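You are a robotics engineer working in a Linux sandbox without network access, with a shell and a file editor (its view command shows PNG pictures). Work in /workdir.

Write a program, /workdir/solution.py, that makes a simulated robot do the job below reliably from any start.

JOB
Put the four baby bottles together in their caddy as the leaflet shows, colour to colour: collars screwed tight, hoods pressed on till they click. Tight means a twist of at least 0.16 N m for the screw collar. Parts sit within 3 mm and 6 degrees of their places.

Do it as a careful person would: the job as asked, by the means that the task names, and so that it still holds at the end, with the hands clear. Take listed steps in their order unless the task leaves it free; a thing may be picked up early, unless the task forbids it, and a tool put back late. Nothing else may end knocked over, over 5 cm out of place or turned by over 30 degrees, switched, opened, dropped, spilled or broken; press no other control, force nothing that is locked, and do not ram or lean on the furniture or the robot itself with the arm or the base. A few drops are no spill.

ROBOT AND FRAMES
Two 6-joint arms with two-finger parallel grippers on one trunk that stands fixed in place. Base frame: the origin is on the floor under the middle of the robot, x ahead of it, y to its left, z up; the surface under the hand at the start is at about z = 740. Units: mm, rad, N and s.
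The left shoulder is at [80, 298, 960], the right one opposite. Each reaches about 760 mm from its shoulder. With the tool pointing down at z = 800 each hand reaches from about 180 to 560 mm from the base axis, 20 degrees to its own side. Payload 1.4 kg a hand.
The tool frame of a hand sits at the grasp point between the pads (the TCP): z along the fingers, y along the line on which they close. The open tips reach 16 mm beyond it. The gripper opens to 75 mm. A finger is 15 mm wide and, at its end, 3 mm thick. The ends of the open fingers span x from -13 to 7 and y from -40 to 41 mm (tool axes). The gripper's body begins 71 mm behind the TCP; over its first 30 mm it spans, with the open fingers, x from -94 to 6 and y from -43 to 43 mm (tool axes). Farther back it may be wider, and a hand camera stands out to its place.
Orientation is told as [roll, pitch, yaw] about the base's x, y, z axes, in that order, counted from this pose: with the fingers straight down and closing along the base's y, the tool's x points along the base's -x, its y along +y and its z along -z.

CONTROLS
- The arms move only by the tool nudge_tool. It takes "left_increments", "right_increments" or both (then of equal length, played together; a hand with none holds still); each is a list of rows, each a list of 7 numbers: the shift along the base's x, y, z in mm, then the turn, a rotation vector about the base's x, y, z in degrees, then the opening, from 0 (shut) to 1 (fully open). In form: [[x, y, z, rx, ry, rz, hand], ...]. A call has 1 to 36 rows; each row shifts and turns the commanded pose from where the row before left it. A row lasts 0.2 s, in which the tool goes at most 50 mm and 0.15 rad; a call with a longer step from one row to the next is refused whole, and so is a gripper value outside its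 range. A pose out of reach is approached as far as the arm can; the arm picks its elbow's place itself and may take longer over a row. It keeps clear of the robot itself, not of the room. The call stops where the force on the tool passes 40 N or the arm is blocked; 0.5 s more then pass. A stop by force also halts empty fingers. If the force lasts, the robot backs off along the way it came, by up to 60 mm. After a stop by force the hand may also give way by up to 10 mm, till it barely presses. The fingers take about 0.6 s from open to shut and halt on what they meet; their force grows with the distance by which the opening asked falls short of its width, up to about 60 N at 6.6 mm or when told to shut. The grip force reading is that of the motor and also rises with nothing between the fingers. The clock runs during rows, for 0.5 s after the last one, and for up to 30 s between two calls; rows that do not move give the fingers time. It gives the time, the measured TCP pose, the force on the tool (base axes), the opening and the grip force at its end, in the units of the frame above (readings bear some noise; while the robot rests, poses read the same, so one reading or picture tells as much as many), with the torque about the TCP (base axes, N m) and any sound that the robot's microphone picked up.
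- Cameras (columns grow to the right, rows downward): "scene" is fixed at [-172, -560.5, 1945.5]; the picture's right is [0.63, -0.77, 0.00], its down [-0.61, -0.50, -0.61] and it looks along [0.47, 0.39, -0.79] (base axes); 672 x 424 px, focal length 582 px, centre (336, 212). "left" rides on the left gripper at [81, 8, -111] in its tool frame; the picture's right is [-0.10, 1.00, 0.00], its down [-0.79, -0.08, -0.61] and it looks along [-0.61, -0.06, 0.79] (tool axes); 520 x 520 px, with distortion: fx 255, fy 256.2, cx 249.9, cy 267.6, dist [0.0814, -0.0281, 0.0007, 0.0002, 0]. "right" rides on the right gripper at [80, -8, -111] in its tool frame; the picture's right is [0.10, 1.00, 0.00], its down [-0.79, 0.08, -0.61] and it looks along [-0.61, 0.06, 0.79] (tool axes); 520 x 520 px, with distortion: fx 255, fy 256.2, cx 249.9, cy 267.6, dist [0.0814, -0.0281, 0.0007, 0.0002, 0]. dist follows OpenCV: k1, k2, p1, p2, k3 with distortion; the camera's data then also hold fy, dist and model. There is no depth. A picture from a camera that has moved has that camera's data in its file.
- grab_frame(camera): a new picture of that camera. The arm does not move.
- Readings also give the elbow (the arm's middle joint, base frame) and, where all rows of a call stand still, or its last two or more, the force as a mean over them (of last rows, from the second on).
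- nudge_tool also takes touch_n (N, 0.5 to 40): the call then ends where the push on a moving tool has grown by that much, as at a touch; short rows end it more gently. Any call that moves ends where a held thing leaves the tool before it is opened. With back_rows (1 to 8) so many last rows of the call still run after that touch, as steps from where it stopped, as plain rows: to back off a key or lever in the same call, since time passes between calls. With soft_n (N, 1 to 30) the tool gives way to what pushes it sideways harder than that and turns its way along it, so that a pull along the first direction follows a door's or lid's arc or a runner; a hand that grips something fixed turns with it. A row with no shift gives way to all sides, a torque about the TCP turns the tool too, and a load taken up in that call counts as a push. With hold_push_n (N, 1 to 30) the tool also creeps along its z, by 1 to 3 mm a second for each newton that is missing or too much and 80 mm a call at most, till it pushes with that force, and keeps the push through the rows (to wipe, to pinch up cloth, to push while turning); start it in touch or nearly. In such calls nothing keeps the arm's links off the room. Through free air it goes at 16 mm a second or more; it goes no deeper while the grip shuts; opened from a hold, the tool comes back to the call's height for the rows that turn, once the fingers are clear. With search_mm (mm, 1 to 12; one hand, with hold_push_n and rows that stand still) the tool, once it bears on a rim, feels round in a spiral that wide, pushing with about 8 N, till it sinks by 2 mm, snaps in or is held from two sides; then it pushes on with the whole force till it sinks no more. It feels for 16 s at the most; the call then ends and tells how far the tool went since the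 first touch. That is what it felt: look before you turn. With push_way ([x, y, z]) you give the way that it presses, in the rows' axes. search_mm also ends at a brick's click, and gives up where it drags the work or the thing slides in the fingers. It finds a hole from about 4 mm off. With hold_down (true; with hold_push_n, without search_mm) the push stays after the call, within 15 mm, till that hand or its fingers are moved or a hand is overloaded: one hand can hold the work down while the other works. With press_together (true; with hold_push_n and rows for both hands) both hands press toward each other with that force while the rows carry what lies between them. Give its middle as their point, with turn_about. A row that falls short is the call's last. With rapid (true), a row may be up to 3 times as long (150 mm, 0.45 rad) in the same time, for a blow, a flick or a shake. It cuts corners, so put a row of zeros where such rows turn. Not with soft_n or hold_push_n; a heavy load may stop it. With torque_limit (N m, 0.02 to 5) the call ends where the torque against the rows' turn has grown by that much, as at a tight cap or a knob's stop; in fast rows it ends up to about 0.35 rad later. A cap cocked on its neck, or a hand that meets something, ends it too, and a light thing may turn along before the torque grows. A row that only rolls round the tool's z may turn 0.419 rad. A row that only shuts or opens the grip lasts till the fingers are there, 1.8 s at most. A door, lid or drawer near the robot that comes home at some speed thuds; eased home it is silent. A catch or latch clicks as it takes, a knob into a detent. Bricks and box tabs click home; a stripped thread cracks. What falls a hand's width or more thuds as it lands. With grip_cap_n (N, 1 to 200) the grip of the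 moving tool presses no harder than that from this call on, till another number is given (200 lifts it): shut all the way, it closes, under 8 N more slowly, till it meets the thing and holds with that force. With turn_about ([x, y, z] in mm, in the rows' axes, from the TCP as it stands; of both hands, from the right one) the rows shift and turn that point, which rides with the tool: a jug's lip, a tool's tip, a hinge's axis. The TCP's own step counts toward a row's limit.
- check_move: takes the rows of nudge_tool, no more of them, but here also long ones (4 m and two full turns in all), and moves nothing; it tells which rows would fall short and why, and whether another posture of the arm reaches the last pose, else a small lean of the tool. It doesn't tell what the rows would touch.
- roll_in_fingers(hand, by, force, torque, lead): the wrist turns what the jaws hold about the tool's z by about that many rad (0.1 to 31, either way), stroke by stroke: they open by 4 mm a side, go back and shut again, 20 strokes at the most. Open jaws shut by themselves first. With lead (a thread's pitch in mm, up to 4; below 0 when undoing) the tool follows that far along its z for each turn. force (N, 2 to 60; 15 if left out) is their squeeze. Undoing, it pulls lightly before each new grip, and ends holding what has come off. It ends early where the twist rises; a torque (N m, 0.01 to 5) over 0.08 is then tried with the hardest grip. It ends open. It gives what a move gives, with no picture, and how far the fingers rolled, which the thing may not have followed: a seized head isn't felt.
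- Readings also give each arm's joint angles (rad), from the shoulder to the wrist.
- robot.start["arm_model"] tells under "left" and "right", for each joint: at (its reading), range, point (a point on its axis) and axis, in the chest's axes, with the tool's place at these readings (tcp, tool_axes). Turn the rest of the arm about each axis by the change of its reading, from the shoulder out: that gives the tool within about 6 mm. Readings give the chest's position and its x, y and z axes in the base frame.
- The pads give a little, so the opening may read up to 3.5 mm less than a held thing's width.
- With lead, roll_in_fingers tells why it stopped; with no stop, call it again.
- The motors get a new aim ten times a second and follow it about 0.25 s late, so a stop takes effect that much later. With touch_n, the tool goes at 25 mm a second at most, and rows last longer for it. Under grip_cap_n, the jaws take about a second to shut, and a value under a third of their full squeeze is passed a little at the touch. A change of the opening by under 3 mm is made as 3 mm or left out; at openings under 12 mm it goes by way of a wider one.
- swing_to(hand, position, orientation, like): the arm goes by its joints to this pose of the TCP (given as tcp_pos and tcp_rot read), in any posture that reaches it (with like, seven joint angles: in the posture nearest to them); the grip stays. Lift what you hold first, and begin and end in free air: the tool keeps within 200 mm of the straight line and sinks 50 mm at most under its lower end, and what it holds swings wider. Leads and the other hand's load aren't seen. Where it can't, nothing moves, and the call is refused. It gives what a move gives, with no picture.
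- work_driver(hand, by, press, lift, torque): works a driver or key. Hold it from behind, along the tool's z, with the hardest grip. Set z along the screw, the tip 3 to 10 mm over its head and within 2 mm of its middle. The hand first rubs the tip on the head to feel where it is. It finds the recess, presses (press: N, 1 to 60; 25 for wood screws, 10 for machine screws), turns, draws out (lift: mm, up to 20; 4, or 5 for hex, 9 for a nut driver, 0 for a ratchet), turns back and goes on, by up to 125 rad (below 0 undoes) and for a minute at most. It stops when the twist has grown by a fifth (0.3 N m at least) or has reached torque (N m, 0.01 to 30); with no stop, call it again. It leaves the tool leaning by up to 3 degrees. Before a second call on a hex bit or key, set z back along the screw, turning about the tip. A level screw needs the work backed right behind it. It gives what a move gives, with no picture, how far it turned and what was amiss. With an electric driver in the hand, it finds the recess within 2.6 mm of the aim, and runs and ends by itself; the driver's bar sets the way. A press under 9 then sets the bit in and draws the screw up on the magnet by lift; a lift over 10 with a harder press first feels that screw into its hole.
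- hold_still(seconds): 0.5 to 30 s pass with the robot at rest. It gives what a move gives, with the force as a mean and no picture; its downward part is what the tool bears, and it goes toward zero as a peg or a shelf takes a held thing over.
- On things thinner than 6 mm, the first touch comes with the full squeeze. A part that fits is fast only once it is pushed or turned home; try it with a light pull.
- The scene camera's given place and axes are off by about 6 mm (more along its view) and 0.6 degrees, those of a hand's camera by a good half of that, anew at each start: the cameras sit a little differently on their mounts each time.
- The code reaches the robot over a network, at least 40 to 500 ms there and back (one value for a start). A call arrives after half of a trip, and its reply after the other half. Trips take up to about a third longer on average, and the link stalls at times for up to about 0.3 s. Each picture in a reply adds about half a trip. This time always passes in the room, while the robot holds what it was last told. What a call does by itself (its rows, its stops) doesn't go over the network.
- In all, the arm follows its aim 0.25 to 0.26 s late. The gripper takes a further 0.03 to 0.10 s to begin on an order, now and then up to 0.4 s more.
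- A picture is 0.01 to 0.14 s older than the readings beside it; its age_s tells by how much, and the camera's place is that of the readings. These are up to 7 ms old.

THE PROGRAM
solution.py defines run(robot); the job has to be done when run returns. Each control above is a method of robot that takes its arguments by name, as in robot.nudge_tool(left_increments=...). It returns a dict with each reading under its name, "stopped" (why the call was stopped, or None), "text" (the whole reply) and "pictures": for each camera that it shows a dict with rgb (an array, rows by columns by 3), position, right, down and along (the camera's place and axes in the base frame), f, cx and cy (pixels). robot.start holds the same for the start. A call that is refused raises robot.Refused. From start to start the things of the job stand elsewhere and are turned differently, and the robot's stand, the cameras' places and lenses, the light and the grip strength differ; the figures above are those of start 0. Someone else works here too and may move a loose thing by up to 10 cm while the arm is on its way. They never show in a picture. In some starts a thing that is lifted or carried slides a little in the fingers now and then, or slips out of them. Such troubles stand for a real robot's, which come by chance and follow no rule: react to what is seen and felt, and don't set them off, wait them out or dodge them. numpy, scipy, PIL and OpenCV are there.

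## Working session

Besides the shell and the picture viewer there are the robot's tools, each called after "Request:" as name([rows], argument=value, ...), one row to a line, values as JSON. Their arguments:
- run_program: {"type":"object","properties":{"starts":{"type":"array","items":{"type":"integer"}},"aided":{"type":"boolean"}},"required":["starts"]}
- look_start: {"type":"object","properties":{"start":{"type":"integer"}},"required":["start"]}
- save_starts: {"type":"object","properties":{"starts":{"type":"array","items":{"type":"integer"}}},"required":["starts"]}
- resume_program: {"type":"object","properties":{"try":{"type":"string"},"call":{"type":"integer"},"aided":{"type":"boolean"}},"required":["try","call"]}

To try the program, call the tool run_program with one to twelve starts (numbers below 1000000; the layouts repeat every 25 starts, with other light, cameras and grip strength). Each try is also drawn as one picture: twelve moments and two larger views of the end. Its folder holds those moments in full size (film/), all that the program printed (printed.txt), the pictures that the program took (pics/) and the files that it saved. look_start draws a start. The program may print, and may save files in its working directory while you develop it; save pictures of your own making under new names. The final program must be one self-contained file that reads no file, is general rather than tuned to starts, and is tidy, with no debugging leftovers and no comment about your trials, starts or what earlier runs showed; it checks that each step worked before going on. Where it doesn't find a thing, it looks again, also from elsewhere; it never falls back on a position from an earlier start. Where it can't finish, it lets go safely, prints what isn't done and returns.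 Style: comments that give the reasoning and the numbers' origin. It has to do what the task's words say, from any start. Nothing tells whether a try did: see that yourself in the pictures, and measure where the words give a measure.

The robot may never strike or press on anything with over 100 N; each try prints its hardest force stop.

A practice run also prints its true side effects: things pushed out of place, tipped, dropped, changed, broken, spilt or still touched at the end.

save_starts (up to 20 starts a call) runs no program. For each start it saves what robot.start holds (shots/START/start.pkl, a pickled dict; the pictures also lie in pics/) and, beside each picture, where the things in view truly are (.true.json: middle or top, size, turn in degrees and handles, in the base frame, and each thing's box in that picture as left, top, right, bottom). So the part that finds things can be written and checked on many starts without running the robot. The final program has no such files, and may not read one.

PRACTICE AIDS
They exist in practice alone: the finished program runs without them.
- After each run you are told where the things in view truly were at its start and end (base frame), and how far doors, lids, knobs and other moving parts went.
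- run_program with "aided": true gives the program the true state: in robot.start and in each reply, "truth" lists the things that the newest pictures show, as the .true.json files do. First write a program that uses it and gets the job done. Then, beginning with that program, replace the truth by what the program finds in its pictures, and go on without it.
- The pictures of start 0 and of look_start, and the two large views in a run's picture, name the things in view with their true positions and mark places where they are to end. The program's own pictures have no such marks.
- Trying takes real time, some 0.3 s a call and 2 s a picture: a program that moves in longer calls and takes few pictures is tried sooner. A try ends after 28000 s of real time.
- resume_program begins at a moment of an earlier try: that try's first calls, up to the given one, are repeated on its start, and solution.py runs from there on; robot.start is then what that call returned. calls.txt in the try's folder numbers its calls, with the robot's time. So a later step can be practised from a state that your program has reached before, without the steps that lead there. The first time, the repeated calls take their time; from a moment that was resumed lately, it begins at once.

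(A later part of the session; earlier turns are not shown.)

```bash
cd /workdir && cat src/5_arm.py src/6_plan.py
```

```text
# --------------------------------------------------------------------------- moving an arm

# Measured by pressing on the table: each joint is a spring (N m per rad) that stays short of
# its aim by a band of friction (rad).  A call stops as blocked at 0.175 rad off the aim.
STIFFNESS = np.array([80.0, 80, 80, 10, 10, 10])
FRICTION = np.array([2.7, 7.5, 4.5, 4.0, 4.2, 4.0]) / 1000
MOST_BEND = .157
# An aim that rocks ever less leaves each joint in the middle of its band.  The first swing goes up.
ROCKING = np.outer([2.2, -1.9, 1.6, -1.3, 1, -.7, 0], FRICTION * (1, -1, 1, -1, 1, 1))
OPEN = 75.0


class Trouble(Exception):
    """A step did not work out; the job looks at what is there and plans anew."""


def bend(side, q, press):
    """How far past q the joints have to aim for the tool to press down with this force."""
    return -levers(side, q)[..., 2, :] / 1000 * press / STIFFNESS


def most_press(side, q):
    with np.errstate(divide="ignore"):
        return ((MOST_BEND - FRICTION) / abs(bend(side, q, 1.0))).min(-1)


def margins(q):
    """How far each joint is from the end of its range; below 0 where there is no posture."""
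    return np.nan_to_num(np.minimum(q - LOW, HIGH - q), nan=-1)


def between(start, goal, count):
    shares = np.arange(1, count + 1)[:, None] / count
    return pose(turn(shares * turn_of(goal[:3, :3] @ start[:3, :3].T)) @ start[:3, :3],
                start[:3, 3] + shares * (goal[:3, 3] - start[:3, 3]))


def gap(a, b):
    """The distance and the angle between poses."""
    return norm(a[..., :3, 3] - b[..., :3, 3]), norm(turn_of(a[..., :3, :3] @ np.swapaxes(b[..., :3, :3], -1, -2)))


class Arm:
    """One arm, moved in true coordinates as the map has them."""

    def __init__(self, robot, side, world, shunned):
        self.robot, self.side, self.world, self.shunned = robot, side, world, shunned
        self.read(robot.start)
        self.aim, self.aim_known = self.q, False    # the posture that the motors are asked for
        self.sag, self.pushed = np.zeros(6), np.zeros(6)
        self.opening, self.load, self.parked = OPEN, None, False
        self.back = None                            # the way out, while the fingers are round something

    def read(self, reply):
        self.q = np.delete(np.array(reply[self.side + "_joint angles"], float), 2)
        self.width, self.said = reply[self.side + "_grip_width"], reply["text"]

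    @property
    def tool(self):
        return self.world.tool(self.side, self.q)

    def play(self, aims, **options):
        """Send the motors through these postures, one to a row.  Gives why it stopped, if it did."""
        aims = np.clip(aims, LOW + (.01, .01, .13, .01, .01, .01), HIGH - .01)
        steps = [self.aim]
        for aim in aims:                            # a row goes 50 mm and 0.15 rad at the most
            distance, angle = gap(*chain(self.side, np.array([steps[-1], aim]))[0])
            steps += list(np.linspace(steps[-1], aim, 2 + int(max(distance / 45, angle / .135)))[1:])
        tools = chain(self.side, np.array(steps))[0]
        turns = turn_of(tools[1:, :3, :3] @ np.swapaxes(tools[:-1, :3, :3], 1, 2))
        rows = np.c_[np.diff(tools[:, :3, 3], axis=0), np.degrees(turns), np.full(len(turns), self.opening / OPEN)]
        self.parked = False
        for first in range(0, len(rows), 36):
            reply = self.robot.nudge_tool(**{self.side + "_increments": rows[first:first + 36].tolist()}, **options)
            self.read(reply)
            if reply["stopped"] or "out of reach" in self.said:
                # The robot then aims at where the hand is, and no longer where the rows left it.
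                self.aim, self.aim_known, self.pushed = self.q, False, np.zeros(6)
                return reply["stopped"] or "out of reach"
            self.aim = steps[min(first + 36, len(rows))]
        return None

    def follow(self, path, press=0.0, **options):
        """Make the joints read along a path, pressing down with `press` (a number, or one for each step)."""
        goal, slack, aims = self.q, self.aim - self.q - self.pushed, []
        for q, force in zip(path, np.broadcast_to(press, len(path))):
            moving = abs(q - goal) > .0016          # one step of the joints' encoders
            slack = np.where(moving, self.sag + FRICTION * np.sign(q - goal), slack)
            goal, self.pushed = np.where(moving, q, goal), bend(self.side, q, force)
            aims.append(goal + slack + self.pushed)
        return self.play(aims, **options)

    def joints(self, tools):
        path = np.array([self.world.joints(self.side, tool) for tool in tools])
        if (margins(path) < (.01, .01, .12, .01, .01, .01)).any():
            raise Trouble("a place is out of reach")
        return path

    def must(self, stop):
        if stop:
            self.shunned.append(self.tool)
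            raise Trouble(f"the {self.side} arm stopped: {stop}")

    def straight(self, goal, step):
        """The postures on a straight way to a pose, `step` mm to a row."""
        distance, angle = gap(self.tool, goal)
        return self.joints(between(self.tool, goal, 1 + int(max(distance / step, angle / .06))))

    def line(self, goal, step=10.0):
        self.must(self.follow(self.straight(goal, step)))

    def near(self, goal, sideways, height):
        error = self.tool[:3, 3] - goal[:3, 3]
        return norm(error[:2]) < sideways and abs(error[2]) < height and gap(self.tool, goal)[1] < .015

    def settle(self, goal, sideways=1.3, height=1.3, step=8.0):
        """Go to a pose through free air, and try again till the readings agree.  Each try scatters by 0.6 mm."""
        for _ in range(5):
            if self.near(goal, sideways, height):
                break
            path = self.straight(goal, step)
            self.must(self.play(np.vstack([path, path[-1] + ROCKING]) + self.sag))
            sag = self.sag + .5 * (path[-1] - self.q)
            self.sag = np.clip(sag, -.02, .02)
            if (sag != self.sag).any():             # more than any sag: the aim is not where it was thought to be
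                self.aim, self.aim_known = self.aim - (sag - self.sag), False

    def leave(self):
        """Draw the fingers off what they are round, as far as the arm can."""
        back, self.back = self.back, None
        if back is None:
            return
        shifts = np.array([.05, .12, .22, .35, .5, .67, .84, 1])[:, None] * back + 2 * UP
        path = np.array([self.world.joints(self.side, tool) for tool in shifted(self.tool, shifts)])
        path = path[np.cumprod((margins(path) > (.01, .01, .12, .01, .01, .01)).all(1)) > 0]
        if len(path):
            self.follow(path)

    def relax(self):
        """Take the strain out of the arm, so that it does not jump when the fingers open."""
        self.pushed = np.zeros(6)
        self.play([self.q + self.sag])

    def open(self, width):
        self.opening = min(width, OPEN)
        self.play([self.aim])

    def shut(self, force):
        self.opening = 0.0
        self.play([self.aim], grip_cap_n=force)

    def find_aim(self):
        """Rows are steps from the last aim, which is only roughly known at the start and after a stop."""
        tool = chain(self.side, self.q)[0]
        try:
            self.read(self.robot.swing_to(
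                hand=self.side, position=tool[:3, 3].tolist(), like=np.insert(self.q, 2, 0).tolist(),
                orientation=Rotation.from_matrix(tool[:3, :3] @ DOWN).as_euler("xyz").tolist()))
        except self.robot.Refused:
            return
        self.aim, self.aim_known, self.sag = solve_chain(self.side, tool), True, np.zeros(6)

    def route(self, goal, room):
        """Postures from here to the goal: up, across and down, as low as the room allows."""
        load = self.load.points() if self.load else np.zeros((0, 3))
        width = max(self.width, self.opening)
        points = np.vstack([hand_points(self.side, width)[0], load])
        ends = np.array([self.q, goal])
        lowest = apply(self.world.tool(self.side, ends), points)[..., 2].min(1) - TABLE
        best, best_lack = None, np.inf
        for level in (0, 70, 105, 135, 165, 195, 225, 255, 290):
            corners = [ends[0], *(raised(q, max(0, level - low)) for q, low in zip(ends, lowest)), ends[1]]
            path = np.vstack([np.linspace(a, b, 2 + int(abs(b - a).max() / .015)) for a, b in zip(corners, corners[1:])])
            tools = self.world.tool(self.side, path)
            clear = room.clearance(self.side, path, width, load)
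            distance, angle = gap(tools[1:], tools[:-1])
            way = np.r_[0, np.cumsum(np.maximum(distance, 290 * np.maximum(angle, abs(np.diff(path, axis=0)).max(1))))]
            # 25 mm from everything, but for the two ends, which may lie nearer to things.
            wanted = np.minimum.reduce([np.full(len(way), 25), clear[0] - 3 + way / 8, clear[-1] - 3 + (way[-1] - way) / 8])
            lack = (wanted - clear).max()
            if lack < best_lack - 2:
                best, best_lack = (path, way), lack
            if lack <= 0:
                break
        path, way = best
        marks = [0.0]                               # 34 mm to a row, easing in and out
        while marks[-1] < way[-1]:
            marks.append(marks[-1] + min(34, 10 + .6 * marks[-1], 5 + .4 * (way[-1] - marks[-1])))
        return np.stack([np.interp(marks[1:] or marks, way, column) for column in path.T], 1)

    def travel(self, goal, room):
        """Go through free air to a posture."""
        self.must(self.follow(self.route(goal, room)))
        if not self.aim_known:
            self.find_aim()

    def park(self, room):
        """Wait high up at the arm's own side, out of the other's way."""
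        if not self.parked:
            self.opening = OPEN
            self.travel(np.array([-.87, .05, 1.7, 1.25, np.pi / 2, 0]), room)
            self.parked = True


# --------------------------------------------------------------------------- grips and plans

class Grip:
    """A way to take a part: the fingers close square to its axis, and may lean and spin about it.

    `height` is where the pads' lowest corner comes on the part.  `leans` (degrees) is the range of
    the angle between the fingers and the axis; above 0 the camera's side goes down.  Under -48 the
    finger's wide back would come lower than its tip.  `width` is the opening that the grip reads.
    """

    def __init__(self, height, leans, opening, width, force, depth=8.0, fits=True):
        self.height, self.opening, self.width, self.force, self.fits = height, opening, width, force, fits
        self.depth = depth                          # the axis crosses the pads so far past the TCP
        self.leans = np.radians(np.concatenate([np.arange(a, b + 1, 6) for a, b in zip(leans[::2], leans[1::2])]))

    def tools(self, position, axis, spins):
        """The tool's poses for all leans (rows) and spins (columns)."""
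        rotation = about(1, -self.leans) @ DOWN
        level = self.height + (16 - self.depth) * abs(np.cos(self.leans)) + 7.5 * abs(np.sin(self.leans))
        own = pose(rotation, level[:, None] * UP - self.depth * rotation[..., 2])
        return along(position, axis) @ pose(about(2, spins), np.zeros(3)) @ own[:, None]


# The second grips of the vent (its tube) and the teat (its nipple) serve only to fetch them.
GRIPS = {"bottle": [Grip(55, (-48, 78), 75, 52.8, 25)],
         "vent": [Grip(2.7, (-48, 84), 36, 23.4, 15), Grip(-42, (-126, -60, 84, 126), 28, 8.5, 15, 11, fits=False)],
         "teat": [Grip(4.5, (-48, 66), 52, 29, 7), Grip(26, (30, 72), 34, 9, 8, 10, fits=False)],
         "collar": [Grip(3, (-48, 60), 72, 52.5, 25)],
         "hood": [Grip(5, (-48, 66), 72, 53, 20)]}
SPINS = np.radians(np.arange(0, 360, 7.5))
STANDOFF = 60.0                                     # from here the fingers are clear of any part that they will take
RELAY = 3.0                                         # what it costs to set a part down on the way


class Choices:
    """All ways for one arm to take one grip at one place, with what each costs (inf: impossible).

    `shifts` are further places, relative to this one, that the hand has to get to with the part.
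    """

    def __init__(self, world, room, side, grip, position, axis, shifts=(), spins=SPINS):
        self.side, self.grip = side, grip
        self.tools = grip.tools(position, axis, spins)
        self.q = world.joints(side, self.tools)
        self.cost = np.full(self.tools.shape[:2], np.inf)
        self.back = np.zeros(self.tools.shape[:2] + (3,))
        index = np.nonzero((margins(self.q) > 0).all(-1))
        if not len(index[0]):
            return
        tools = self.tools[index]

        def strain(tools, ease=0):
            """Near a joint's end the arm cannot correct its aim, and near things it must not err."""
            postures = world.joints(side, tools)
            left = margins(postures)
            elbow, rest = left[:, 2], np.delete(left, 2, 1).min(1)
            clear = room.clearance(side, np.nan_to_num(postures), grip.opening)
            cost = (np.maximum(.6 - elbow, 0) / .3) ** 2 + (np.maximum(.2 - rest, 0) / .15) ** 2
            cost += (np.maximum(12 + ease - clear, 0) / 5) ** 2
            return np.where((elbow > .2) & (rest > .05) & (clear >= 3), cost, np.inf)

        cost = np.max([strain(shifted(tools, shift)) for shift in [np.zeros(3), *shifts]], 0)
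        keep = np.isfinite(cost)
        index, tools, cost = tuple(i[keep] for i in index), tools[keep], cost[keep]
        # The hand comes and goes along its fingers, where the camera keeps the part in view, or else upright.
        backs = np.array([unit(UP / 2 - tools[:, :3, 2]), UP + 0 * tools[:, :3, 2]]) * STANDOFF
        extra = np.array([np.maximum(strain(shifted(tools, back / 2)), strain(shifted(tools, back))) for back in backs])
        extra[1] += .8
        self.back[index] = backs[extra.argmin(0), np.arange(len(tools))]
        eyes = apply(shifted(tools, self.back[index] / 2), MOUNT[side][None, :3, 3])
        view = room.distance(eyes + np.linspace(.15, .75, 7)[:, None] * (position + 10 * UP - eyes)).min(1)
        self.cost[index] = (np.maximum(cost, extra.min(0)) + 1.2 * (view < 4) + .08 * self.q[index][:, 5] ** 2
                            + .5 * np.arccos(-tools[:, 2, 2].clip(-1, 1)) ** 2
                            + grip.fits * .4 * (grip.leans[index[0]] - .25) ** 2)
        for tool in room.shunned:
            distance, angle = gap(tools, tool)
            self.cost[index] += 3 * ((distance < 25) & (angle < .4))


class Station:
    """A place where a part is, or could be put, with the cheapest way there for each arm, grip and lean."""

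    def __init__(self, world, room, kind, position, axis, shifts, base=None):
        self.position, self.axis, self.shifts = position, axis, shifts
        self.base = base                            # the cup or bottle, if this is a seat
        self.choices = [Choices(world, room, side, grip, position, axis, shifts) for side in SIDE for grip in GRIPS[kind]]
        self.options = [(choices, lean) for choices in self.choices for lean in range(len(choices.cost))]
        self.cost = np.concatenate([c.cost.min(1) + (np.inf if base and not c.grip.fits else 0) for c in self.choices])

    def best(self, option):
        """The tool's pose, and the shift that takes it clear of the part."""
        choices, lean = self.options[option]
        spin = choices.cost[lean].argmin()
        return choices.tools[lean, spin], choices.back[lean, spin]


class Hop:
    """Taking a part at one station and putting it down at another, in one grip."""

    def __init__(self, body, source, target):
        self.body, self.source, self.target = body, source, target
        self.option = (source.cost + target.cost).argmin()
        choices, _ = source.options[self.option]
        self.side, self.grip = choices.side, choices.grip
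        self.take, self.put = source.best(self.option), target.best(self.option)


def cheapest(source, target, stops):
    """The cost of the best way with up to two stops, and the station that it goes to first."""
    cost, first = (source.cost + target.cost).min(), target
    if stops:
        costs = np.array([stop.cost for stop in stops])
        onward = (costs + target.cost).min(1) + RELAY
        onward = np.minimum(onward, ((costs[:, None] + costs).min(2) + onward).min(1) + RELAY)
        total = (costs + source.cost).min(1) + onward
        if total.min() < cost:
            cost, first = total.min(), stops[total.argmin()]
    return cost, first


def aimed(tool, inside, position, axis):
    """The pose nearest to `tool` in which a part, lying in the hand as `inside`, is at this place."""
    rotation = turn(swing(tool[:3, :3] @ inside[1], axis)) @ tool[:3, :3]
    return pose(rotation, position - rotation @ inside[0])


class Load:
    """A part in the hand, and how it lies there (tool axes)."""

    def __init__(self, body, hop, tool):
        self.body, self.grip, self.option = body, hop.grip, hop.option
        position, axis = body.in_view(tool)
        self.position, self.axis = position * (1, 0, 1), unit(axis * (1, 0, 1))    # the fingers centre it
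        self.trust(1)

    def trust(self, looseness):
        """Take the present pose as the one to expect.  A part slides along the pads and pivots between them."""
        self.anchor = self.position, self.axis
        lever = carried(self.position - (0, 0, self.grip.depth))
        self.covariance = lever @ np.diag(np.square([1.2 * looseness, .4, 1.2 * looseness, .015, .04 * looseness, .015])) @ lever.T

    @property
    def inside(self):
        return self.position, self.axis

    def points(self):
        return np.vstack([rings.reshape(-1, 3) for rings in rings_of(self.body.layers, *self.inside, count=8)])

    def in_view(self, mount):
        return (self.position - mount[:3, 3]) @ mount[:3, :3], self.axis @ mount[:3, :3]

    def check(self, view, mount, width, others):
        """Measure how the part lies in the hand.  False if it is not seen there."""
        into, span = both(mount[:3, :3].T), WHOLE
        if self.body.kind == "teat" and self.grip.fits:
            # It is 33.8 mm wide at rest; the pads give 1.9 mm.  Its nipple is lost in the hand's shadow.
            view, span = view.squeezed(mount, min(1, (width + 1.9) / 33.8)), (-1, 16)
        wide = into @ (9 * self.covariance + spread(.5, .5, .01)) @ into.T
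        sighting = sight(view, self.body.layers, *self.in_view(mount), others, wide, 9, span)
        if not sighting:
            return False
        if span != WHOLE:                           # the squeezed outline is only roughly known
            sighting.blur(.8, .03)
        rows = sighting.rows @ into
        for looseness in (1, 6):
            self.position, self.axis = self.anchor
            if looseness > 1:                       # it has slid
                self.trust(looseness)
            misfit = sighting.misfit(*self.in_view(mount))
            pull = np.linalg.solve(rows @ self.covariance @ rows.T + np.eye(5), misfit)
            change = self.covariance @ rows.T @ pull
            self.position, self.axis = self.position + change[:3], turn(change[3:]) @ self.axis
            if misfit @ pull < 20:
                break
        if looseness > 1:
            self.trust(1.5)
        return True
```

```bash
cd /workdir && cat src/3_map.py
```

```text
# --------------------------------------------------------------------------- the map

def skew(v):
    return np.array([[0, -v[2], v[1]], [v[2], 0, -v[0]], [-v[1], v[0], 0]])


def carried(arm):
    """How a point at this arm from a body's origin moves when the body shifts and turns."""
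    return np.block([[np.eye(3), -skew(arm)], [np.zeros((3, 3)), np.eye(3)]])


def both(rotation):
    return np.kron(np.eye(2), rotation)


def spread(sideways, height, tilt, yaw=None):
    return np.diag(np.square([sideways, sideways, height, tilt, tilt, tilt if yaw is None else yaw]))


class Body:
    """A loose part, a cup, or a bottle with all that has been put on it."""

    def __init__(self, kind, colour, position, axis):
        self.kind, self.colour, self.position, self.axis = kind, colour, position, axis
        self.layers = [(kind, colour, 0.0)]
        self.placed = kind == "cup"                 # cups, and bottles in them, are never forgotten
        self.slot = None                            # its rows in the filter
        self.seen = self.missed = self.last = 0
        self.askew = False                          # it lies in none of its usual ways
        self.turned = 0                             # degrees, of a collar on its thread

    @property
    def upright(self):
        return self.axis[2] > .9

    @property
    def span(self):
        """An upright vent's tube is inside the rack or a bottle."""
        return (-4.0, np.inf) if self.kind == "vent" and self.upright else WHOLE

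    def in_view(self, camera):
        return (self.position - camera[:3, 3]) @ camera[:3, :3], self.axis @ camera[:3, :3]

    def solids(self, camera):
        return solids_of(self.layers, *self.in_view(camera), self.span)

    def lowest(self):
        radius, height = PROFILES["clear" if self.kind == "bottle" and self.axis[2] < 0 else self.kind].T
        return self.position[2] + (height * self.axis[2] - radius * norm(self.axis[:2])).min()

    def rest_spread(self, sideways):
        if self.askew:
            return spread(sideways, sideways / 3, .02 + sideways / 100)
        if self.kind == "vent":                     # it may lean on something, or hang askew
            return spread(sideways, 2, .04) if self.upright else spread(sideways, 2, .06, sideways / 40)
        return spread(sideways, .4, .004) if self.upright else spread(sideways, 1.5, .04, sideways / 40)


class Map:
    """A Kalman filter over the errors of both arms' readings and the poses of all parts."""

    # An arm's unknowns, with how large they come: joint offsets; sag of joints 2 to 5 under
    # the hand's weight; play of joints 4 to 6; scale errors; a part of each joint's error
    # that changes from posture to posture; shift and turn of the shoulder; of the tool.
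    ARM = np.array([.006, .012, .012, .04, .02, .05, .012, .012, .03, .015, .005, .005, .005] + [.008] * 6
                   + [.0015, .002, .002, .003, .003, .003] + [5, 5, 4, .012, .015, .005] + [1.5] * 3 + [.008] * 3)
    PASSING = slice(19, 25)
    ROOM = 48                                       # bodies; the job has 24
    GATE = 30.0                                     # chi-square of 5 unknowns; passed once in 60000

    def __init__(self, mounts):
        self.mounts, self.looks = mounts, 0
        size = len(self.ARM)
        self.slots = {side: slice(i * size, (i + 1) * size) for i, side in enumerate(SIDE)}
        self.errors = {side: np.zeros(size) for side in SIDE}
        self.restart()

    def restart(self):
        """Forget the parts, and keep the arms' errors as a first guess only."""
        self.bodies, self.posture = [], {}
        self.covariance = np.diag(np.r_[self.ARM, self.ARM, np.zeros(6 * self.ROOM)] ** 2)

    # ---- the arms

    @staticmethod
    def joint_terms(side, q):
        tool, axes, points = chain(side, q)
        lever = (axes * cross(UP, apply(tool, np.array([[-44.0, 0, -110]])) - points)).sum(1)  # the hand's weight
        return np.hstack([np.eye(6), np.diag(lever / 300)[:, 1:5], np.diag(np.tanh(lever / 15))[:, 3:],
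                          np.diag(q - (0, .5, 1.5, 1, 1.57, 0)), np.eye(6)])

    @staticmethod
    def ends(side, x):
        stand = turn(x[28:31])
        return pose(stand, SHOULDER[side] + x[25:28] - stand @ SHOULDER[side]), pose(turn(x[34:37]), x[31:34])

    def tool(self, side, q, x=None):
        """Where the tool truly is when the joints read q; only roughly for many postures at once."""
        x = self.errors[side] if x is None else x
        stand, tip = self.ends(side, x)
        error = self.joint_terms(side, q) @ x[:25] if q.ndim == 1 else self.rough_error(x)
        return stand @ chain(side, q + error)[0] @ tip

    @staticmethod
    def rough_error(x):
        return x[:6] + np.r_[0, x[6:8], 0, 0, 0]

    def joints(self, side, poses):
        """The readings at which the tool truly has this pose; only roughly for many poses at once."""
        x = self.errors[side]
        stand, tip = self.ends(side, x)
        true = solve_chain(side, inverse(stand) @ poses @ inverse(tip))
        if true.ndim > 1 or np.isnan(true).any():
            return true - self.rough_error(x)
        q = true
        for _ in range(3):
            q = true - self.joint_terms(side, q) @ x[:25]
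        return q

    def camera(self, side, q, x=None):
        """The camera's pose, and how it moves with the arm's unknowns."""
        tool = self.tool(side, q, x)
        camera = tool @ self.mounts[side]
        eye = camera[:3, 3]
        return camera, np.hstack([levers(side, q, eye) @ self.joint_terms(side, q), carried(eye - SHOULDER[side]),
                                  carried(eye - tool[:3, 3]) @ both(tool[:3, :3])])

    # ---- the parts

    def add(self, body, covariance):
        used = [b.slot.start for b in self.bodies]
        free = [i for i in range(2 * len(self.ARM), len(self.covariance), 6) if i not in used]
        if not free:
            self.remove(min((b for b in self.bodies if not b.placed), key=lambda b: b.seen))
            return self.add(body, covariance)
        body.slot = slice(free[0], free[0] + 6)
        self.covariance[body.slot] = self.covariance[:, body.slot] = 0
        self.covariance[body.slot, body.slot] = covariance
        self.bodies.append(body)
        return body

    def remove(self, body):
        if body in self.bodies:
            self.bodies.remove(body)

    def loosen(self, body, covariance):
        self.covariance[body.slot, body.slot] += covariance

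    def relative(self, side, camera, motion, body, position):
        """How the body's pose in the camera's axes depends on all unknowns."""
        rows = np.zeros((6, len(self.covariance)))
        rows[:, body.slot] = np.eye(6)
        rows[:, self.slots[side]] = -carried(position - camera[:3, 3]) @ motion
        return both(camera[:3, :3].T) @ rows

    def correct(self, side, q, sightings):
        """Fold in sightings (body: Sighting), and return those that disagree with the rest."""
        sightings, rejected = dict(sightings), {}
        change, rounds = np.zeros(len(self.covariance)), 0
        while sightings:
            camera, motion = self.camera(side, q, self.errors[side] + change[self.slots[side]])
            rows, values = [], []
            for body, sighting in sightings.items():
                position, axis = body.position + change[body.slot][:3], turn(change[body.slot][3:]) @ body.axis
                rows.append(sighting.rows @ self.relative(side, camera, motion, body, position))
                values.append(sighting.misfit((position - camera[:3, 3]) @ camera[:3, :3], axis @ camera[:3, :3]))
            rows = np.vstack(rows)
            shared = self.covariance @ rows.T
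            weight = inverse(rows @ shared + np.eye(len(rows)))
            pull = weight @ (np.concatenate(values) + rows @ change)
            change, rounds = shared @ pull, rounds + 1
            if rounds < 2:
                continue
            # Each sighting's chi-square against what all the others say.
            misfit = [pull[i:i + 5] @ np.linalg.solve(weight[i:i + 5, i:i + 5], pull[i:i + 5]) for i in range(0, len(rows), 5)]
            if max(misfit) < self.GATE:
                self.covariance -= shared @ weight @ shared.T
                self.covariance = (self.covariance + self.covariance.T) / 2
                for name, slot in self.slots.items():
                    self.errors[name] = self.errors[name] + change[slot]
                for body in self.bodies:
                    body.position, body.axis = body.position + change[body.slot][:3], turn(change[body.slot][3:]) @ body.axis
                for body in sightings:
                    body.seen, body.missed, body.last = body.seen + 1, 0, self.looks
                break
            worst = list(sightings)[int(np.argmax(misfit))]
            rejected[worst], rounds = sightings.pop(worst), 0
        return rejected

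    def absorb(self, side, q, sightings):
        """Fold in sightings; a clear one that disagrees means that the part was moved."""
        moved = {body: s for body, s in self.correct(side, q, sightings).items() if s.support > .75 and s.count > 30}
        for body in moved:
            self.loosen(body, spread(4, 0, 0) if body.placed else body.rest_spread(25))
        self.correct(side, q, moved)

    def observe(self, side, q, view, in_hand=(), astray=None):
        """Learn from one picture.  `in_hand` are the solids in the hand; parts of the kind `astray` may lie anyhow."""
        self.looks += 1
        # The passing part of the joints' errors is new after some 0.4 rad of travel.
        passing = np.arange(len(self.covariance))[self.slots[side]][self.PASSING]
        kept = np.exp(-norm(q - self.posture.get(side, q + 9)) / .4 - .03)
        self.covariance[passing] *= kept
        self.covariance[:, passing] *= kept
        self.covariance[passing, passing] += (1 - kept ** 2) * self.ARM[self.PASSING] ** 2
        self.errors[side][self.PASSING] *= kept
        self.posture[side] = q

        self.track(side, q, view, list(in_hand), astray)
        if self.discover(side, q, view, list(in_hand), astray) or astray:
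            self.track(side, q, view, list(in_hand))
        self.forget(side, q, view, list(in_hand))

    def ahead(self, view, camera):
        """The bodies that may show in the picture, with their solids."""
        found = {}
        for body in self.bodies:
            solids = body.solids(camera)
            pixels = view.project(np.array([s.middle for s in solids]))
            if min(s.middle[2] for s in solids) > 30 and ((pixels > -50) & (pixels < (570, ROWS + 30))).all(1).any():
                found[body] = solids
        return found

    def track(self, side, q, view, in_hand, astray=None):
        camera, motion = self.camera(side, q)
        ahead, sightings = self.ahead(view, camera), {}
        for body in ahead:
            position, axis = body.in_view(camera)
            if body.last == self.looks or norm(position) > 620:
                continue
            rows = self.relative(side, camera, motion, body, body.position)
            covariance = 4 * rows @ self.covariance @ rows.T + spread(2, 2, .02)
            reach = 3 + 1.5 * np.sqrt(covariance[0, 0] + covariance[1, 1]) * view.focal[0] / norm(position)
            others = in_hand + [s for other, solids in ahead.items() if other is not body for s in solids]
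            sighting = sight(view, body.layers, position, axis, others, covariance, reach, body.span)
            if sighting and (body.placed or body.kind != astray or sighting.support > .8):
                if len(body.layers) > 2:            # the parts of a stack have a millimetre of play
                    sighting.blur(.4, .012)
                sightings[body] = sighting
        self.absorb(side, q, sightings)

    def discover(self, side, q, view, in_hand, astray):
        """Look for parts in the colours that the known parts do not account for."""
        camera, motion = self.camera(side, q)
        known = in_hand + [s for body, solids in self.ahead(view, camera).items()
                           if body.last == self.looks or body.placed and body.seen > 3 for s in solids]
        taken = view.blank()
        for solid in known:
            solid.paint(view, taken)
        taken = grow(taken, 2)
        own = self.slots[side]
        doubt = np.sqrt(np.diag(motion @ self.covariance[own, own] @ motion.T)[3:5].max())
        sightings = {}
        for colour in KINDS:
            count, labels, stats, _ = cv2.connectedComponentsWithStats(view.masks[colour] & (1 - (taken | view.hidden)))
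            for label in np.flatnonzero(stats[1:, cv2.CC_STAT_AREA] >= 90) + 1:
                blob = Blob(view, camera, colour, (labels == label).astype(np.uint8), 1 - taken)
                body, sighting = blob.recognise(known, doubt, astray, self.expected(astray, colour))
                if not body:
                    continue
                near = [b for b in self.bodies if (b.kind, b.colour) == (body.kind, colour) and b.last < self.looks
                        and b not in sightings and norm(b.position - body.position) < 30 + 800 * doubt]
                same = [b for b in near if b is body or b.axis @ body.axis > .8 and not (b.askew or body.askew)]
                if same:
                    body = min(same, key=lambda b: norm(b.position - body.position))
                else:
                    for other in near if body.kind == astray else ():
                        if not other.placed:
                            self.remove(other)
                    self.add(body, body.rest_spread(40) + spread(0, 2, .02) * (body.lowest() > TABLE + 20))
                sightings[body] = sighting
        self.absorb(side, q, sightings)
        for body in sightings:
            if not body.seen:
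                self.remove(body)
        return any(body.last == self.looks for body in sightings)

    def expected(self, kind, colour):
        """Where a part of this kind is likeliest: where it was last known, or level on a seat."""
        if kind not in KINDS[colour]:
            return []
        bases = [b for b in self.bodies if b.placed and (b.kind == "cup") == (kind == "bottle")
                 and all(layer[0] != kind for layer in b.layers)]
        return ([b for b in self.bodies if (b.kind, b.colour) == (kind, colour) and not b.placed and b.last < self.looks]
                + [Body(kind, colour, base.position + SEATS[kind].height * UP, UP) for base in bases])

    def forget(self, side, q, view, in_hand):
        """Drop parts whose place is in plain sight and empty."""
        camera, _ = self.camera(side, q)
        ahead = self.ahead(view, camera)
        for body, solids in ahead.items():
            if body.last == self.looks or body.placed and body.seen > 3 or norm(solids[0].middle) > 520:
                continue
            shape = solids[0].template(view)
            for other in in_hand + [s for b, more in ahead.items() if b is not body for s in more]:
                if norm(other.middle) < norm(solids[0].middle) + 15 and norm(other.middle - solids[0].middle) > 20:
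                    other.paint(view, shape, 0)
            area = int(shape.sum())
            if area > 120 and (shape & view.masks[body.colour]).sum() < .25 * area:
                body.missed += 1
                bare = (shape & view.wood & (1 - view.masks["tan"])).sum() > .6 * area
                if bare or body.missed > min(body.seen, 3):
                    self.remove(body)


# 90 directions, some 21 degrees apart, and the upright.
AXES = [UP] + [np.array([np.sqrt(1 - z * z) * np.cos(2.4 * i), np.sqrt(1 - z * z) * np.sin(2.4 * i), z])
               for i, z in enumerate(np.linspace(.975, -1, 90))]


def middle_of(mask):
    moments = cv2.moments(mask, True)
    return np.array([moments["m10"], moments["m01"]]) / max(moments["m00"], 1), moments["m00"]


class Blob:
    """A patch of colour that no known part accounts for.  `free` are the pixels that no known part covers."""

    def __init__(self, view, camera, colour, mask, free):
        self.view, self.camera, self.colour, self.mask, self.free = view, camera, colour, mask, free
        self.eye = camera[:3, 3]
        self.centre, self.area = middle_of(mask)

    def ray(self, pixels):
        return unit(self.view.rays(pixels)) @ self.camera[:3, :3].T

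    def on_level(self, pixels, height):
        rays = self.ray(pixels)
        return self.eye + rays * ((height - self.eye[2]) / np.minimum(rays[..., 2:], -.05))

    def shape(self, body):
        return body.solids(self.camera)[0].template(self.view) & self.free

    def overlap(self, shape):
        return cv2.countNonZero(shape & self.mask) / cv2.countNonZero(shape | self.mask)

    def resting(self, kind):
        """Guesses, as (overlap, body), of a part that lies on the table in one of its usual ways."""
        for tilt, height in RESTS[kind]:
            offset = (-15 if tilt else 4) if kind == "vent" else PROFILES[kind][1:-1, 1].mean()
            level = TABLE + height + offset * np.cos(np.radians(tilt))
            spot = self.on_level(self.centre, level)
            if (spot[:2] < WORK_AREA[0]).any() or (spot[:2] > WORK_AREA[1]).any() or norm(spot - self.eye) > 600:
                continue
            axes = [UP]
            if tilt:                                # along the blob, either way round
                flat = self.on_level(np.argwhere(self.mask)[::3, ::-1], level)[:, :2]
                way = np.r_[np.linalg.eigh(np.cov(flat.T))[1][:, 1], 0]
                axes = [np.cos(np.radians(tilt)) * UP + sign * np.sin(np.radians(tilt)) * way for sign in (1, -1)]
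            for axis in axes:
                body = Body(kind, self.colour, spot - offset * axis, axis)
                for _ in range(3):                  # slide it till its pixels' middle is the blob's
                    shape = self.shape(body)
                    centre, area = middle_of(shape)
                    if not .4 < area / self.area < 2.5:
                        break
                    body.position = body.position + spot - self.on_level(centre, level)
                else:
                    yield self.overlap(shape), body

    def tumbled(self, kind):
        """Guesses of a part that lies in any way, as far off as the blob's size says."""
        offset, ray = 0 if kind == "vent" else PROFILES[kind][1:-1, 1].mean(), self.ray(self.centre)
        start = 1.4 * RADIUS[kind] * self.view.focal[0] / np.sqrt(self.area)
        if self.area < 300 or self.eye[2] + start * ray[2] < TABLE - 120:      # too small, or a drawing
            return
        for axis in AXES:
            middle, body = self.eye + start * ray, Body(kind, self.colour, None, axis)
            body.askew = True
            for _ in range(4):
                body.position = middle - offset * axis
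                shape = self.shape(body)
                centre, area = middle_of(shape)
                if area < .1 * self.area:
                    break
                own = self.ray(centre)
                middle = self.eye + (unit(middle - self.eye) + ray - own) * norm(middle - self.eye) * np.sqrt(area / self.area)
            else:
                if TABLE - 12 < body.lowest() < TABLE + 125 and body.position[0] > WORK_AREA[0, 0] - 40:
                    yield self.overlap(shape), body

    def recognise(self, others, doubt, astray, expected):
        """The part that best explains the blob, and its sighting.  `doubt` (rad) is that of the camera's tilt."""
        def likeliest(guesses, count):
            return [body for overlap, body in sorted(guesses, key=lambda guess: -guess[0])[:count] if overlap > .45]

        def score(body):
            covariance = body.rest_spread(20 if body.askew else 8) + spread(0, 1.5 + 300 * doubt, .02 + doubt)
            into = both(self.camera[:3, :3].T)
            sighting = sight(self.view, body.layers, *body.in_view(self.camera), others, into @ covariance @ into.T, 6, body.span)
            if not sighting or sighting.support < .65 or sighting.count < 22:
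                return 0, None, None
            shape = solids_of(body.layers, sighting.position, sighting.axis, body.span)[0].template(self.view)
            fit = sighting.support * self.overlap(shape & self.free)
            if body.askew and not body.slot:        # a free pose fits many things, so it has to fit better, and whole
                body.position, body.axis = apply(self.camera, sighting.position[None])[0], self.camera[:3, :3] @ sighting.axis
                fit = (fit - .12) * (sighting.count > 35 and not (shape[[0, -1]].any() or shape[:, [0, -1]].any()))
            return fit, body, sighting

        guesses = [guess for kind in KINDS[self.colour] for guess in self.resting(kind)]
        offers = [(.5, None, None), *map(score, likeliest(guesses, 2))]
        offers += map(score, likeliest([(self.overlap(self.shape(body)), body) for body in expected], 2))
        if astray in KINDS[self.colour] and max(offer[0] for offer in offers) < .8:
            offers += map(score, likeliest(self.tumbled(astray), 5))
        return max(offers, key=lambda offer: offer[0])[1:]
```

```bash
cd /workdir && cat src/4_room.py; cat wrap.py; cat build.py
```

```text
# --------------------------------------------------------------------------- free space

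CELL, CORNER, CELLS = 2.5, np.array([100.0, -720.0]), (340, 576)
RACK_HEIGHT = 76.0
PLATE = np.array([(-168, -40), (168, -40), (168, 40), (-168, 40)])     # the caddy's base, 7.5 thick


def cells_of(points):
    """Row and column of the top-down grid for points in the room."""
    index = np.rint((points[..., :2] - CORNER) / CELL).astype(int)
    return np.clip(index[..., 0], 0, CELLS[0] - 1), np.clip(index[..., 1], 0, CELLS[1] - 1)


def footprint(points, canvas=None, value=1):
    canvas = np.zeros(CELLS, np.uint8) if canvas is None else canvas
    fill(canvas, ((points[..., :2] - CORNER) / CELL).reshape(-1, 2)[:, ::-1], value)
    return canvas


def distance_to(mask):
    return np.minimum(cv2.distanceTransform(1 - mask.astype(np.uint8), cv2.DIST_L2, 5), 1000) * CELL


def widened(mask, margin):
    """The mask grown by a margin in mm, or shrunk by a negative one."""
    return distance_to(mask) <= margin if margin > 0 else distance_to(mask == 0) > -margin


def caddy_pose(cups):
    """The caddy's middle and heading (its x runs along the cups), from the cups' positions."""
    way = (np.arange(4) - 1.5) @ cups
    return pose(about(2, np.arctan2(way[1], way[0])), np.r_[cups.mean(0)[:2], TABLE])


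def plate_of(caddy):
    return apply(caddy, np.c_[PLATE, np.zeros(4)])


def rings_of(layers, position, axis, count=16):
    """For each solid of a body, the points of its profile's circles."""
    angles = np.linspace(0, 2 * np.pi, count, endpoint=False)
    for solid in solids_of(layers, position, axis):
        radius, height = solid.profile[1:-1].T[..., None]
        yield apply(solid.pose, np.stack([radius * np.cos(angles), radius * np.sin(angles), height + 0 * angles], -1))


class Ground:
    """The white things on the table that are no parts: the drying rack and the leaflet's board.

    A cell is clear of them once bare wood has been seen through it, at the table's level or at
    the level of the rack's top.
    """

    def __init__(self):
        self.points = np.stack(np.meshgrid(*(CORNER[i] + CELL * np.arange(CELLS[i]) for i in (0, 1)), indexing="ij"), -1)
        self.wood, self.pale = np.zeros((2, 2) + CELLS, bool)
        self.plates = np.zeros(CELLS, np.uint8)     # wherever the caddy's white base has stood
        self.table = np.ones(CELLS, bool)

    def carve(self, view, camera, solids):
        covered = view.blank()
        for solid in solids:
            solid.paint(view, covered)
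        usable = 1 - grow(covered, 3)
        wood, pale = (1 - grow(1 - view.wood, 1)) & usable, view.pale & usable
        for level, height in enumerate((3, RACK_HEIGHT - 4)):
            rows, columns = np.nonzero(self.table & ~self.wood[0] & ~self.wood[level])
            points = apply(inverse(camera), np.c_[self.points[rows, columns], np.full(len(rows), TABLE + height)])
            pixels = view.project(points)
            seen = view.shows(pixels) & (points[:, 2] > 30) & (norm(points) < 650)
            x, y = np.rint(pixels[seen]).astype(int).T
            self.wood[level, rows[seen], columns[seen]] |= wood[y, x] > 0
            self.pale[level, rows[seen], columns[seen]] |= pale[y, x] > 0

    def outline_table(self):
        _, labels, stats, _ = cv2.connectedComponentsWithStats(widened(self.wood[0], -15).astype(np.uint8))
        self.table = widened(footprint(self.points[labels == 1 + stats[1:, cv2.CC_STAT_AREA].argmax()]), 5)

    def heights(self):
        white = self.pale[0] & ~self.wood[0] & self.table & ~widened(self.plates, 8)
        solid = widened(widened(white, 8), -8)
        # Only the board is over 110 mm across.  It faces the robot and leans back by some 40 degrees.
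        board = solid & widened(widened(solid, -55), 80)
        rack = widened(widened(white & ~self.wood[1] & ~board, -7), 9)
        depth = np.cumsum(widened(board, 3), 0) * CELL
        ramp = np.minimum(24 * np.ceil(1.5 * depth / 24), 240) * (depth > 0)
        return np.maximum(ramp, RACK_HEIGHT * rack).astype(np.uint8)


def hand_points(side, width):
    """Points over the hand's surface (tool axes), the fingers' first, and how many those are."""
    fingers = []
    for z in (16, 8, 0, -11, -23, -37, -52, -67):
        back, thick = -7.5 - .645 * (16 - z), np.interp(z, (-67, -52, -15, 16), (23, 22, 6, 3))
        for sign in (-1, 1):
            fingers += [(x, sign * (width / 2 + thick), z) for x in np.linspace(back, 7.5, 3 if z > -30 else 4)]
            fingers += [(x, sign * width / 2, z) for x in (back, 7.5)]
    body = [(x, y, z) for x in (-94, -69, -44, -19, 6) for y in (-43, -14, 14, 43) for z in (-71, -101)]
    wrist = [(-44 + r * np.cos(a), r * np.sin(a), z) for r, z in ((36, -130), (42, -160), (42, -195))
             for a in np.arange(8) * np.pi / 4]
    camera = apply(MOUNT[side], np.array([(x, y, z) for x in (-21, 0, 21) for y in (-21, 21) for z in (1, -24)], float))
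    return np.vstack([fingers, body, wrist, camera, [(45, 0, -125), (15, 0, -125)]]), len(fingers)


class Room:
    """The distance to the nearest obstacle, up to FAR, for any point over the table."""

    FAR, LAYER = 30, 3.0

    def __init__(self, world, fixed, bodies, caddy, shunned):
        self.world, self.shunned = world, shunned
        pieces = [(np.array([(x, y) for x in (0, 135) for y in (-190, 190)]), 220)]     # the robot's trunk
        if caddy is not None:
            pieces.append((plate_of(caddy), 8))
        for body in bodies:
            for rings in rings_of(body.layers, body.position, body.axis):
                pieces += [(pair, pair[..., 2].max() - TABLE) for pair in map(np.vstack, zip(rings, rings[1:]))]
        drawn = np.zeros(CELLS, np.uint8)
        for points, top in sorted(pieces, key=lambda piece: piece[1]):
            footprint(points, drawn, int(np.clip(4 * round(top / 4), 4, 252)))
        self.heights = np.maximum(fixed, drawn)
        levels = np.flatnonzero(np.bincount(self.heights.ravel()))[1:]
        beside = [np.minimum(distance_to(self.heights >= level), self.FAR).astype(np.uint8) for level in levels]
        self.field = np.full((int((240 + self.FAR) / self.LAYER) + 2,) + CELLS, self.FAR, np.uint8)
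        for index, layer in enumerate(self.field):
            for level, distance in zip(levels, beside):
                above = max(index * self.LAYER - level, 0)
                if above < self.FAR:
                    np.minimum(layer, cv2.LUT(distance, np.hypot(np.arange(256), above).clip(0, 255).astype(np.uint8)), layer)
                if above == 0:
                    break

    def distance(self, points):
        layer = np.clip(np.rint((points[..., 2] - TABLE) / self.LAYER).astype(int), 0, len(self.field) - 1)
        return self.field[(layer, *cells_of(points))].astype(float)

    def clearance(self, side, postures, width, load=None):
        """The least distance from the hand (and its load) to anything, in each posture."""
        points, fingers = hand_points(side, width)
        points = apply(self.world.tool(side, postures), points if load is None else np.vstack([points, load]))
        height = points[..., 2] - TABLE
        height[..., :fingers] *= 4                  # the fingers have to work 3 mm over the table
        least = np.minimum(self.distance(points), height).min(-1)
        # The robot keeps five balls round the hand out of a box round its stand (fitted to check_move's
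        # answers).  It goes by its aim, which lies up to 9 mm from the readings.
        core = apply(chain(side, postures)[0], np.array([(0, 0, 0), (-44, 0, -85), (-90, 0, -85), (80, 0, -110), -WRIST]))
        barred = norm(np.maximum(abs(core) - (165, 406, 848), 0)) < np.add((15, 75, 46, 18, 40), 9)
        return np.where(barred.any(-1), -1, least)


# =========================================================================== development only
import pickle, time, functools, os, sys, traceback
np.set_printoptions(precision=1, suppress=True, linewidth=200)
cv2.setNumThreads(1)
NM = {'baby bottle': 'bottle', 'vent tube': 'vent', 'teat': 'teat', 'screw collar': 'collar', 'bottle hood': 'hood'}
class Proxy:
    def __init__(s, robot, n=0):
        s.robot, s.n, s.start, s.Refused, s.clock, s.truth, s.wait = robot, n, robot.start, robot.Refused, robot.start['clock'], None, 0
        s.log = open('log.txt', 'w', buffering=1)
    def __getattr__(s, name):
        def call(**k):
            t = time.time()
            r = getattr(s.robot, name)(**k)
            s.wait += time.time() - t
            s.n += 1
            s.clock = r.get('clock', s.clock)
            if 'truth' in r and name == 'grab_frame': s.truth = r['truth']
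            if name != 'grab_frame': s.last = r
            extra = [l for l in r['text'].split('\n') if 'heard' in l or 'reach' in l]
            if r.get('stopped') or extra: L('  !!', r.get('stopped'), extra)
            return r
        return call
def L(*a):
    print(f'{P.n:4d} {P.clock:6.0f}', *a, file=P.log)
def truths(tr):
    out = []
    for t in tr or []:
        c = np.array(t['centre'], float); y = np.radians(t['yaw'])
        if 'caddy' in t['name']: out += [('cup', np.r_[c[:2] + (k - 1.5) * 82 * np.array([np.cos(y), np.sin(y)]), 740], 0) for k in range(4)]
        elif t['name'] in NM:
            k = NM[t['name']]; a = np.radians(t['tilt']); a = np.array([np.sin(a) * np.sin(y), -np.sin(a) * np.cos(y), np.cos(a)])
            out.append((k, c + a * {'vent': 32.3, 'bottle': -50, 'teat': -20, 'collar': -9, 'hood': -24}[k], t['tilt']))
    return out
def tr(kind, pos):
    c = [t for t in truths(P.truth) if t[0] == kind]
    if not c: return ''
    t = min(c, key=lambda t: norm(t[1] - pos))
    return f'true-est {t[1] - pos} tilt {t[2]}' if norm(t[1] - pos) < 120 else ''
def B(b): return f'{b.colour} {b.kind} {b.position} t{np.degrees(np.arccos(b.axis[2].clip(-1, 1))):.0f} s{b.seen}{"a" * b.askew}'
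def hook(cls, name, before=None, after=None):
    f = getattr(cls, name)
    @functools.wraps(f)
    def g(s, *a, **k):
        if before: before(s, *a, **k)
        r = f(s, *a, **k)
        if after: after(s, r, *a, **k)
        return r
    setattr(cls, name, g)
FOCUS = []
def after_look(s, view, arm, astray=None):
    w = s.world; n = sum(b.last == w.looks for b in w.bodies); t = f'  look {arm.side[0]} n{n}'
    if arm.load:
        l = arm.load; p = apply(arm.tool, l.position[None])[0]
        t += f' load {"ok" if l.ok else "UNSEEN"} in {l.position} a{np.degrees(np.arctan2(l.axis[0], -l.axis[2])):.1f} w{arm.width} at {p} {tr(l.body.kind, p)}'
    for b in FOCUS:
        t += f' | {"+" if s.sees(b) else "-" if b in w.bodies else "X"}{B(b)} {tr(b.kind, b.position)}'
    L(t)
    f = 1.5; im = cv2.resize(np.clip(view.image * 1.2, 0, 255).astype(np.uint8)[:, :, ::-1], None, fx=f, fy=f, interpolation=cv2.INTER_CUBIC)
    cam = w.camera(arm.side, arm.q)[0]; A = {b: S for b, S in w.ahead(view, cam).items()}
    if arm.load: A[arm.load] = solids_of(arm.load.body.layers, *arm.load.in_view(w.mounts[arm.side]))
    al = [x for S in A.values() for x in S]
    for b, S in A.items():
        for x in S:
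            if x.colour and x.middle[2] < 330:
                for p in view.project(open_outline(view, x, al)[0])[::2]:
                    cv2.circle(im, tuple(((p + .5) * f).astype(int)), 1, (255, 255, 255) if (b.ok if b is arm.load else b.last == w.looks) else (0, 0, 255), -1)
    cv2.putText(im, str(P.n), (5, 20), 0, .7, (0, 255, 255), 2)
    cv2.imwrite(f'v{P.n:04d}.jpg', im, [cv2.IMWRITE_JPEG_QUALITY, 80])
    QLOG.write(repr((P.n, arm.side, arm.q.tolist(), arm.width)) + '\n')
def focus(*b): FOCUS[:] = [x for x in b if x]
def save(s, name):
    rob = s.robot; s.robot = None
    for a in s.arms.values(): a.robot = None
    lenses = s.lenses; s.lenses = {}
    import copy, gzip
    for k, v in lenses.items():
        v = s.lenses[k] = copy.copy(v); v.masks = v.soft = v.pale = v.wood = None; v.image = np.zeros(v.image.shape[:2] + (0,))
    pts = s.ground.points; s.ground.points = None
    class Pk(pickle.Pickler):
        def persistent_id(_, o):
            if isinstance(o, type) and globals().get(o.__name__) is o and o.__name__ != 'Rotation': return o.__name__
            if isinstance(o, Grip):
                for k, v in GRIPS.items():
                    if o in v: return (k, v.index(o))
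    try:
        with gzip.open(name, 'wb', 1) as f: Pk(f).dump(plain(s))
    except Exception as e: L('save failed', e)
    s.robot, s.lenses, s.ground.points = rob, lenses, pts
    for a in s.arms.values(): a.robot = rob
def plain(s):
    # objects -> nested dicts, so that no class has to be importable
    memo = {}
    def go(o):
        if isinstance(o, (Job, Map, Ground, Arm, Body, View, Load)):
            if id(o) not in memo:
                memo[id(o)] = d = {'__c': type(o).__name__}; d.update({k: go(v) for k, v in vars(o).items()})
            return memo[id(o)]
        if isinstance(o, dict): return {k: go(v) for k, v in o.items()}
        if isinstance(o, list): return [go(v) for v in o]
        return o
    return go(s)
def restore(name, robot=None):
    import gzip
    class Up(pickle.Unpickler):
        def persistent_load(_, k): return GRIPS[k[0]][k[1]]
    memo = {}
    def go(o):
        if isinstance(o, dict) and '__c' in o:
            if id(o) not in memo:
                c = globals()[o['__c']]; memo[id(o)] = x = c.__new__(c)
                if c is Body: x.__init__(o['kind'], o['colour'], o['position'], o['axis'])
                if c is Job and robot: x.__init__(robot)
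                vars(x).update({k: go(v) for k, v in o.items() if k != '__c'})
            return memo[id(o)]
        if isinstance(o, dict): return {k: go(v) for k, v in o.items()}
        if isinstance(o, list): return [go(v) for v in o]
        return o
    s = go(Up(gzip.open(name)).load()); s.robot = robot; s.ground.points = Ground().points
    for a in s.arms.values(): a.robot = robot; a.shunned = s.shunned
    for c, b in vars(s).pop('stacks', {}).items(): s.world.remove(s.cups[c]); s.cups[c] = b; b.layers.append(('cup', c, -8.0))
    return s
def ck(s, *a):
    save(s, f'ck{P.n:04d}.pk'); L('==', *a, f'real {time.time() - T0:.0f} wait {P.wait:.0f}')
def lean(hop): return np.degrees(hop.source.options[hop.option][0].grip.leans[hop.source.options[hop.option][1]]).round()
def install():
    hook(Load, 'check', after=lambda s, r, *a: setattr(s, 'ok', r))
    hook(Bench, 'look', after=after_look)
    hook(Bench, 'approach', lambda s, arm, body, tool, back: (focus(body), L(' approach', arm.side, B(body), 'q', (100 * s.world.joints(arm.side, tool)).round())))
    hook(Bench, 'take', lambda s, arm, hop: L(' take grip', hop.grip.height, 'lean', lean(hop), 'cost', hop.source.cost[hop.option].round(1), hop.target.cost[hop.option].round(1), 'seat' if hop.target.base else 'RELAY', hop.target.position), lambda s, r, *a: focus())
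    hook(Bench, 'put', lambda s, arm, st, tool, back: (focus(st.base), L(' put q', (100 * s.world.joints(arm.side, tool)).round())))
    hook(Map, 'add', after=lambda s, r, b, c: b.seen and FOCUS.append(b))
    hook(Arm, 'shut', after=lambda s, r, f: L('  shut', s.width, P.last[s.side + '_gripper_force']))
    hook(Arm, 'settle', lambda s, *a, **k: setattr(P, 'n0', P.n), lambda s, r, goal, *a, **k: P.n > P.n0 + 2 and L('  settle', P.n - P.n0, 'off', s.tool[:3, 3] - goal[:3, 3]))
    hook(Arm, 'line', after=lambda s, r, *a, **k: s.load and FOCUS and L('  line', apply(s.tool, s.load.position[None])[0] - (FOCUS[0].position + SEATS[s.load.body.kind][0] * UP), 'w', s.width))
    hook(Job, 'twist', after=lambda s, r, arm, collar, st, **k: L('  twist', r, k, B(collar), tr('collar', collar.position)))
    hook(Arm, 'follow', after=lambda s, r, path, press=0, **k: np.any(press) and L('  press', np.max(press), len(path), 'F', P.last[s.side + '_force'], 'M', P.last[s.side + '_moment'], 'tcp', s.tool[:3, 3], 'w', s.width))
    hook(Bench, 'search', lambda s, *a, **k: (focus(), L(' search')))
    hook(Job, 'fit', lambda s, kind: ck(s, 'fit', kind))
    hook(Job, 'bring_caddy', lambda s: ck(s, 'caddy', s.caddy()[:2, 3], [round(min(norm((c.position - x)[:2]) for x in SHOULDER.values())) for c in s.cups.values()]))
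    hook(Job, 'find_all', lambda s: ck(s, 'find_all', len(s.world.bodies)), lambda s, r: L('found', {k: len(s.loose(k)) for k in STEPS}, len(s.world.bodies)))
    hook(Job, 'seated', after=lambda s, r, b, c: L(' seated', r, b.position - s.cups[c].position, B(b)))
    hook(Job, 'stroke', after=lambda s, r, *a: L(' stroke', r.side, 'lean', np.degrees(BAND.leans[r.lean]).round(), 'deg', 4 * len(r.spins) - 4, 'N', r.press))
    ALOG = open('a.txt', 'w', buffering=1)
    hook(Arm, 'play', after=lambda s, r, aims, **k: ALOG.write(repr((P.n, s.side, len(aims), s.aim.round(5).tolist(), s.q.tolist(), s.sag.round(5).tolist(), bool(s.pushed.any()), bool(r), np.round(aims[-2] if len(aims) > 1 else aims[-1], 5).tolist())) + '\n'))
    hook(Trouble, '__init__', lambda s, *a: L('TROUBLE', *a))
plain_run = run
def run(robot):
    global P, T0, QLOG
    T0 = time.time(); QLOG = open('q.txt', 'w', buffering=1)
    pick = None
    if RESUME and robot.start['clock'] > 1:
        def off(f):
            j = restore(f)
            return sum(norm(a.q - np.delete(np.array(robot.start[k + '_joint angles']), 2)) for k, a in j.arms.items())
        pick = min(('/workdir/runs/%s/ck%04d.pk' % (r.split(':')[0], int(r.split(':')[1])) for r in RESUME.split(',')), key=off)
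    P = Proxy(robot, int(pick[-7:-3]) if pick else 0); install()
    if pick:
        job = restore(pick, P); Job.survey = lambda s: None; Job.__new__ = lambda c, *a: job; Job.__init__ = lambda *a: None
        if job.cups: Job.find_all = lambda s: True
        if any(job.done.values()): Job.bring_caddy = lambda s: True
    if UNTIL:
        f = Job.fit
        def fit(s, kind):
            if kind == UNTIL: raise KeyboardInterrupt
            return f(s, kind)
        Job.fit = fit
    try: plain_run(P)
    except KeyboardInterrupt: pass
    except Exception: traceback.print_exc(file=P.log); print(traceback.format_exc()[-600:])
    L('END'); print('END calls', P.n, 'clock', round(P.clock), 'real', round(time.time() - T0), 'wait', round(P.wait))
import glob,sys
s=''.join(open(f).read() for f in sorted(glob.glob('/workdir/src/*.py'))).rstrip('\n')+'\n'
open('/workdir/main.py','w').write(s)
o=dict(a.split('=') for a in sys.argv[1:] if '=' in a)
d=s+open('/workdir/wrap.py').read()+f"RESUME={o.get('resume')!r}\nUNTIL={o.get('until')!r}\n"+(open(o['extra']).read() if 'extra' in o else '')
open('/workdir/devmain.py','w').write(d)
open('/workdir/solution.py','w').write(s if 'final' in sys.argv else d)
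```

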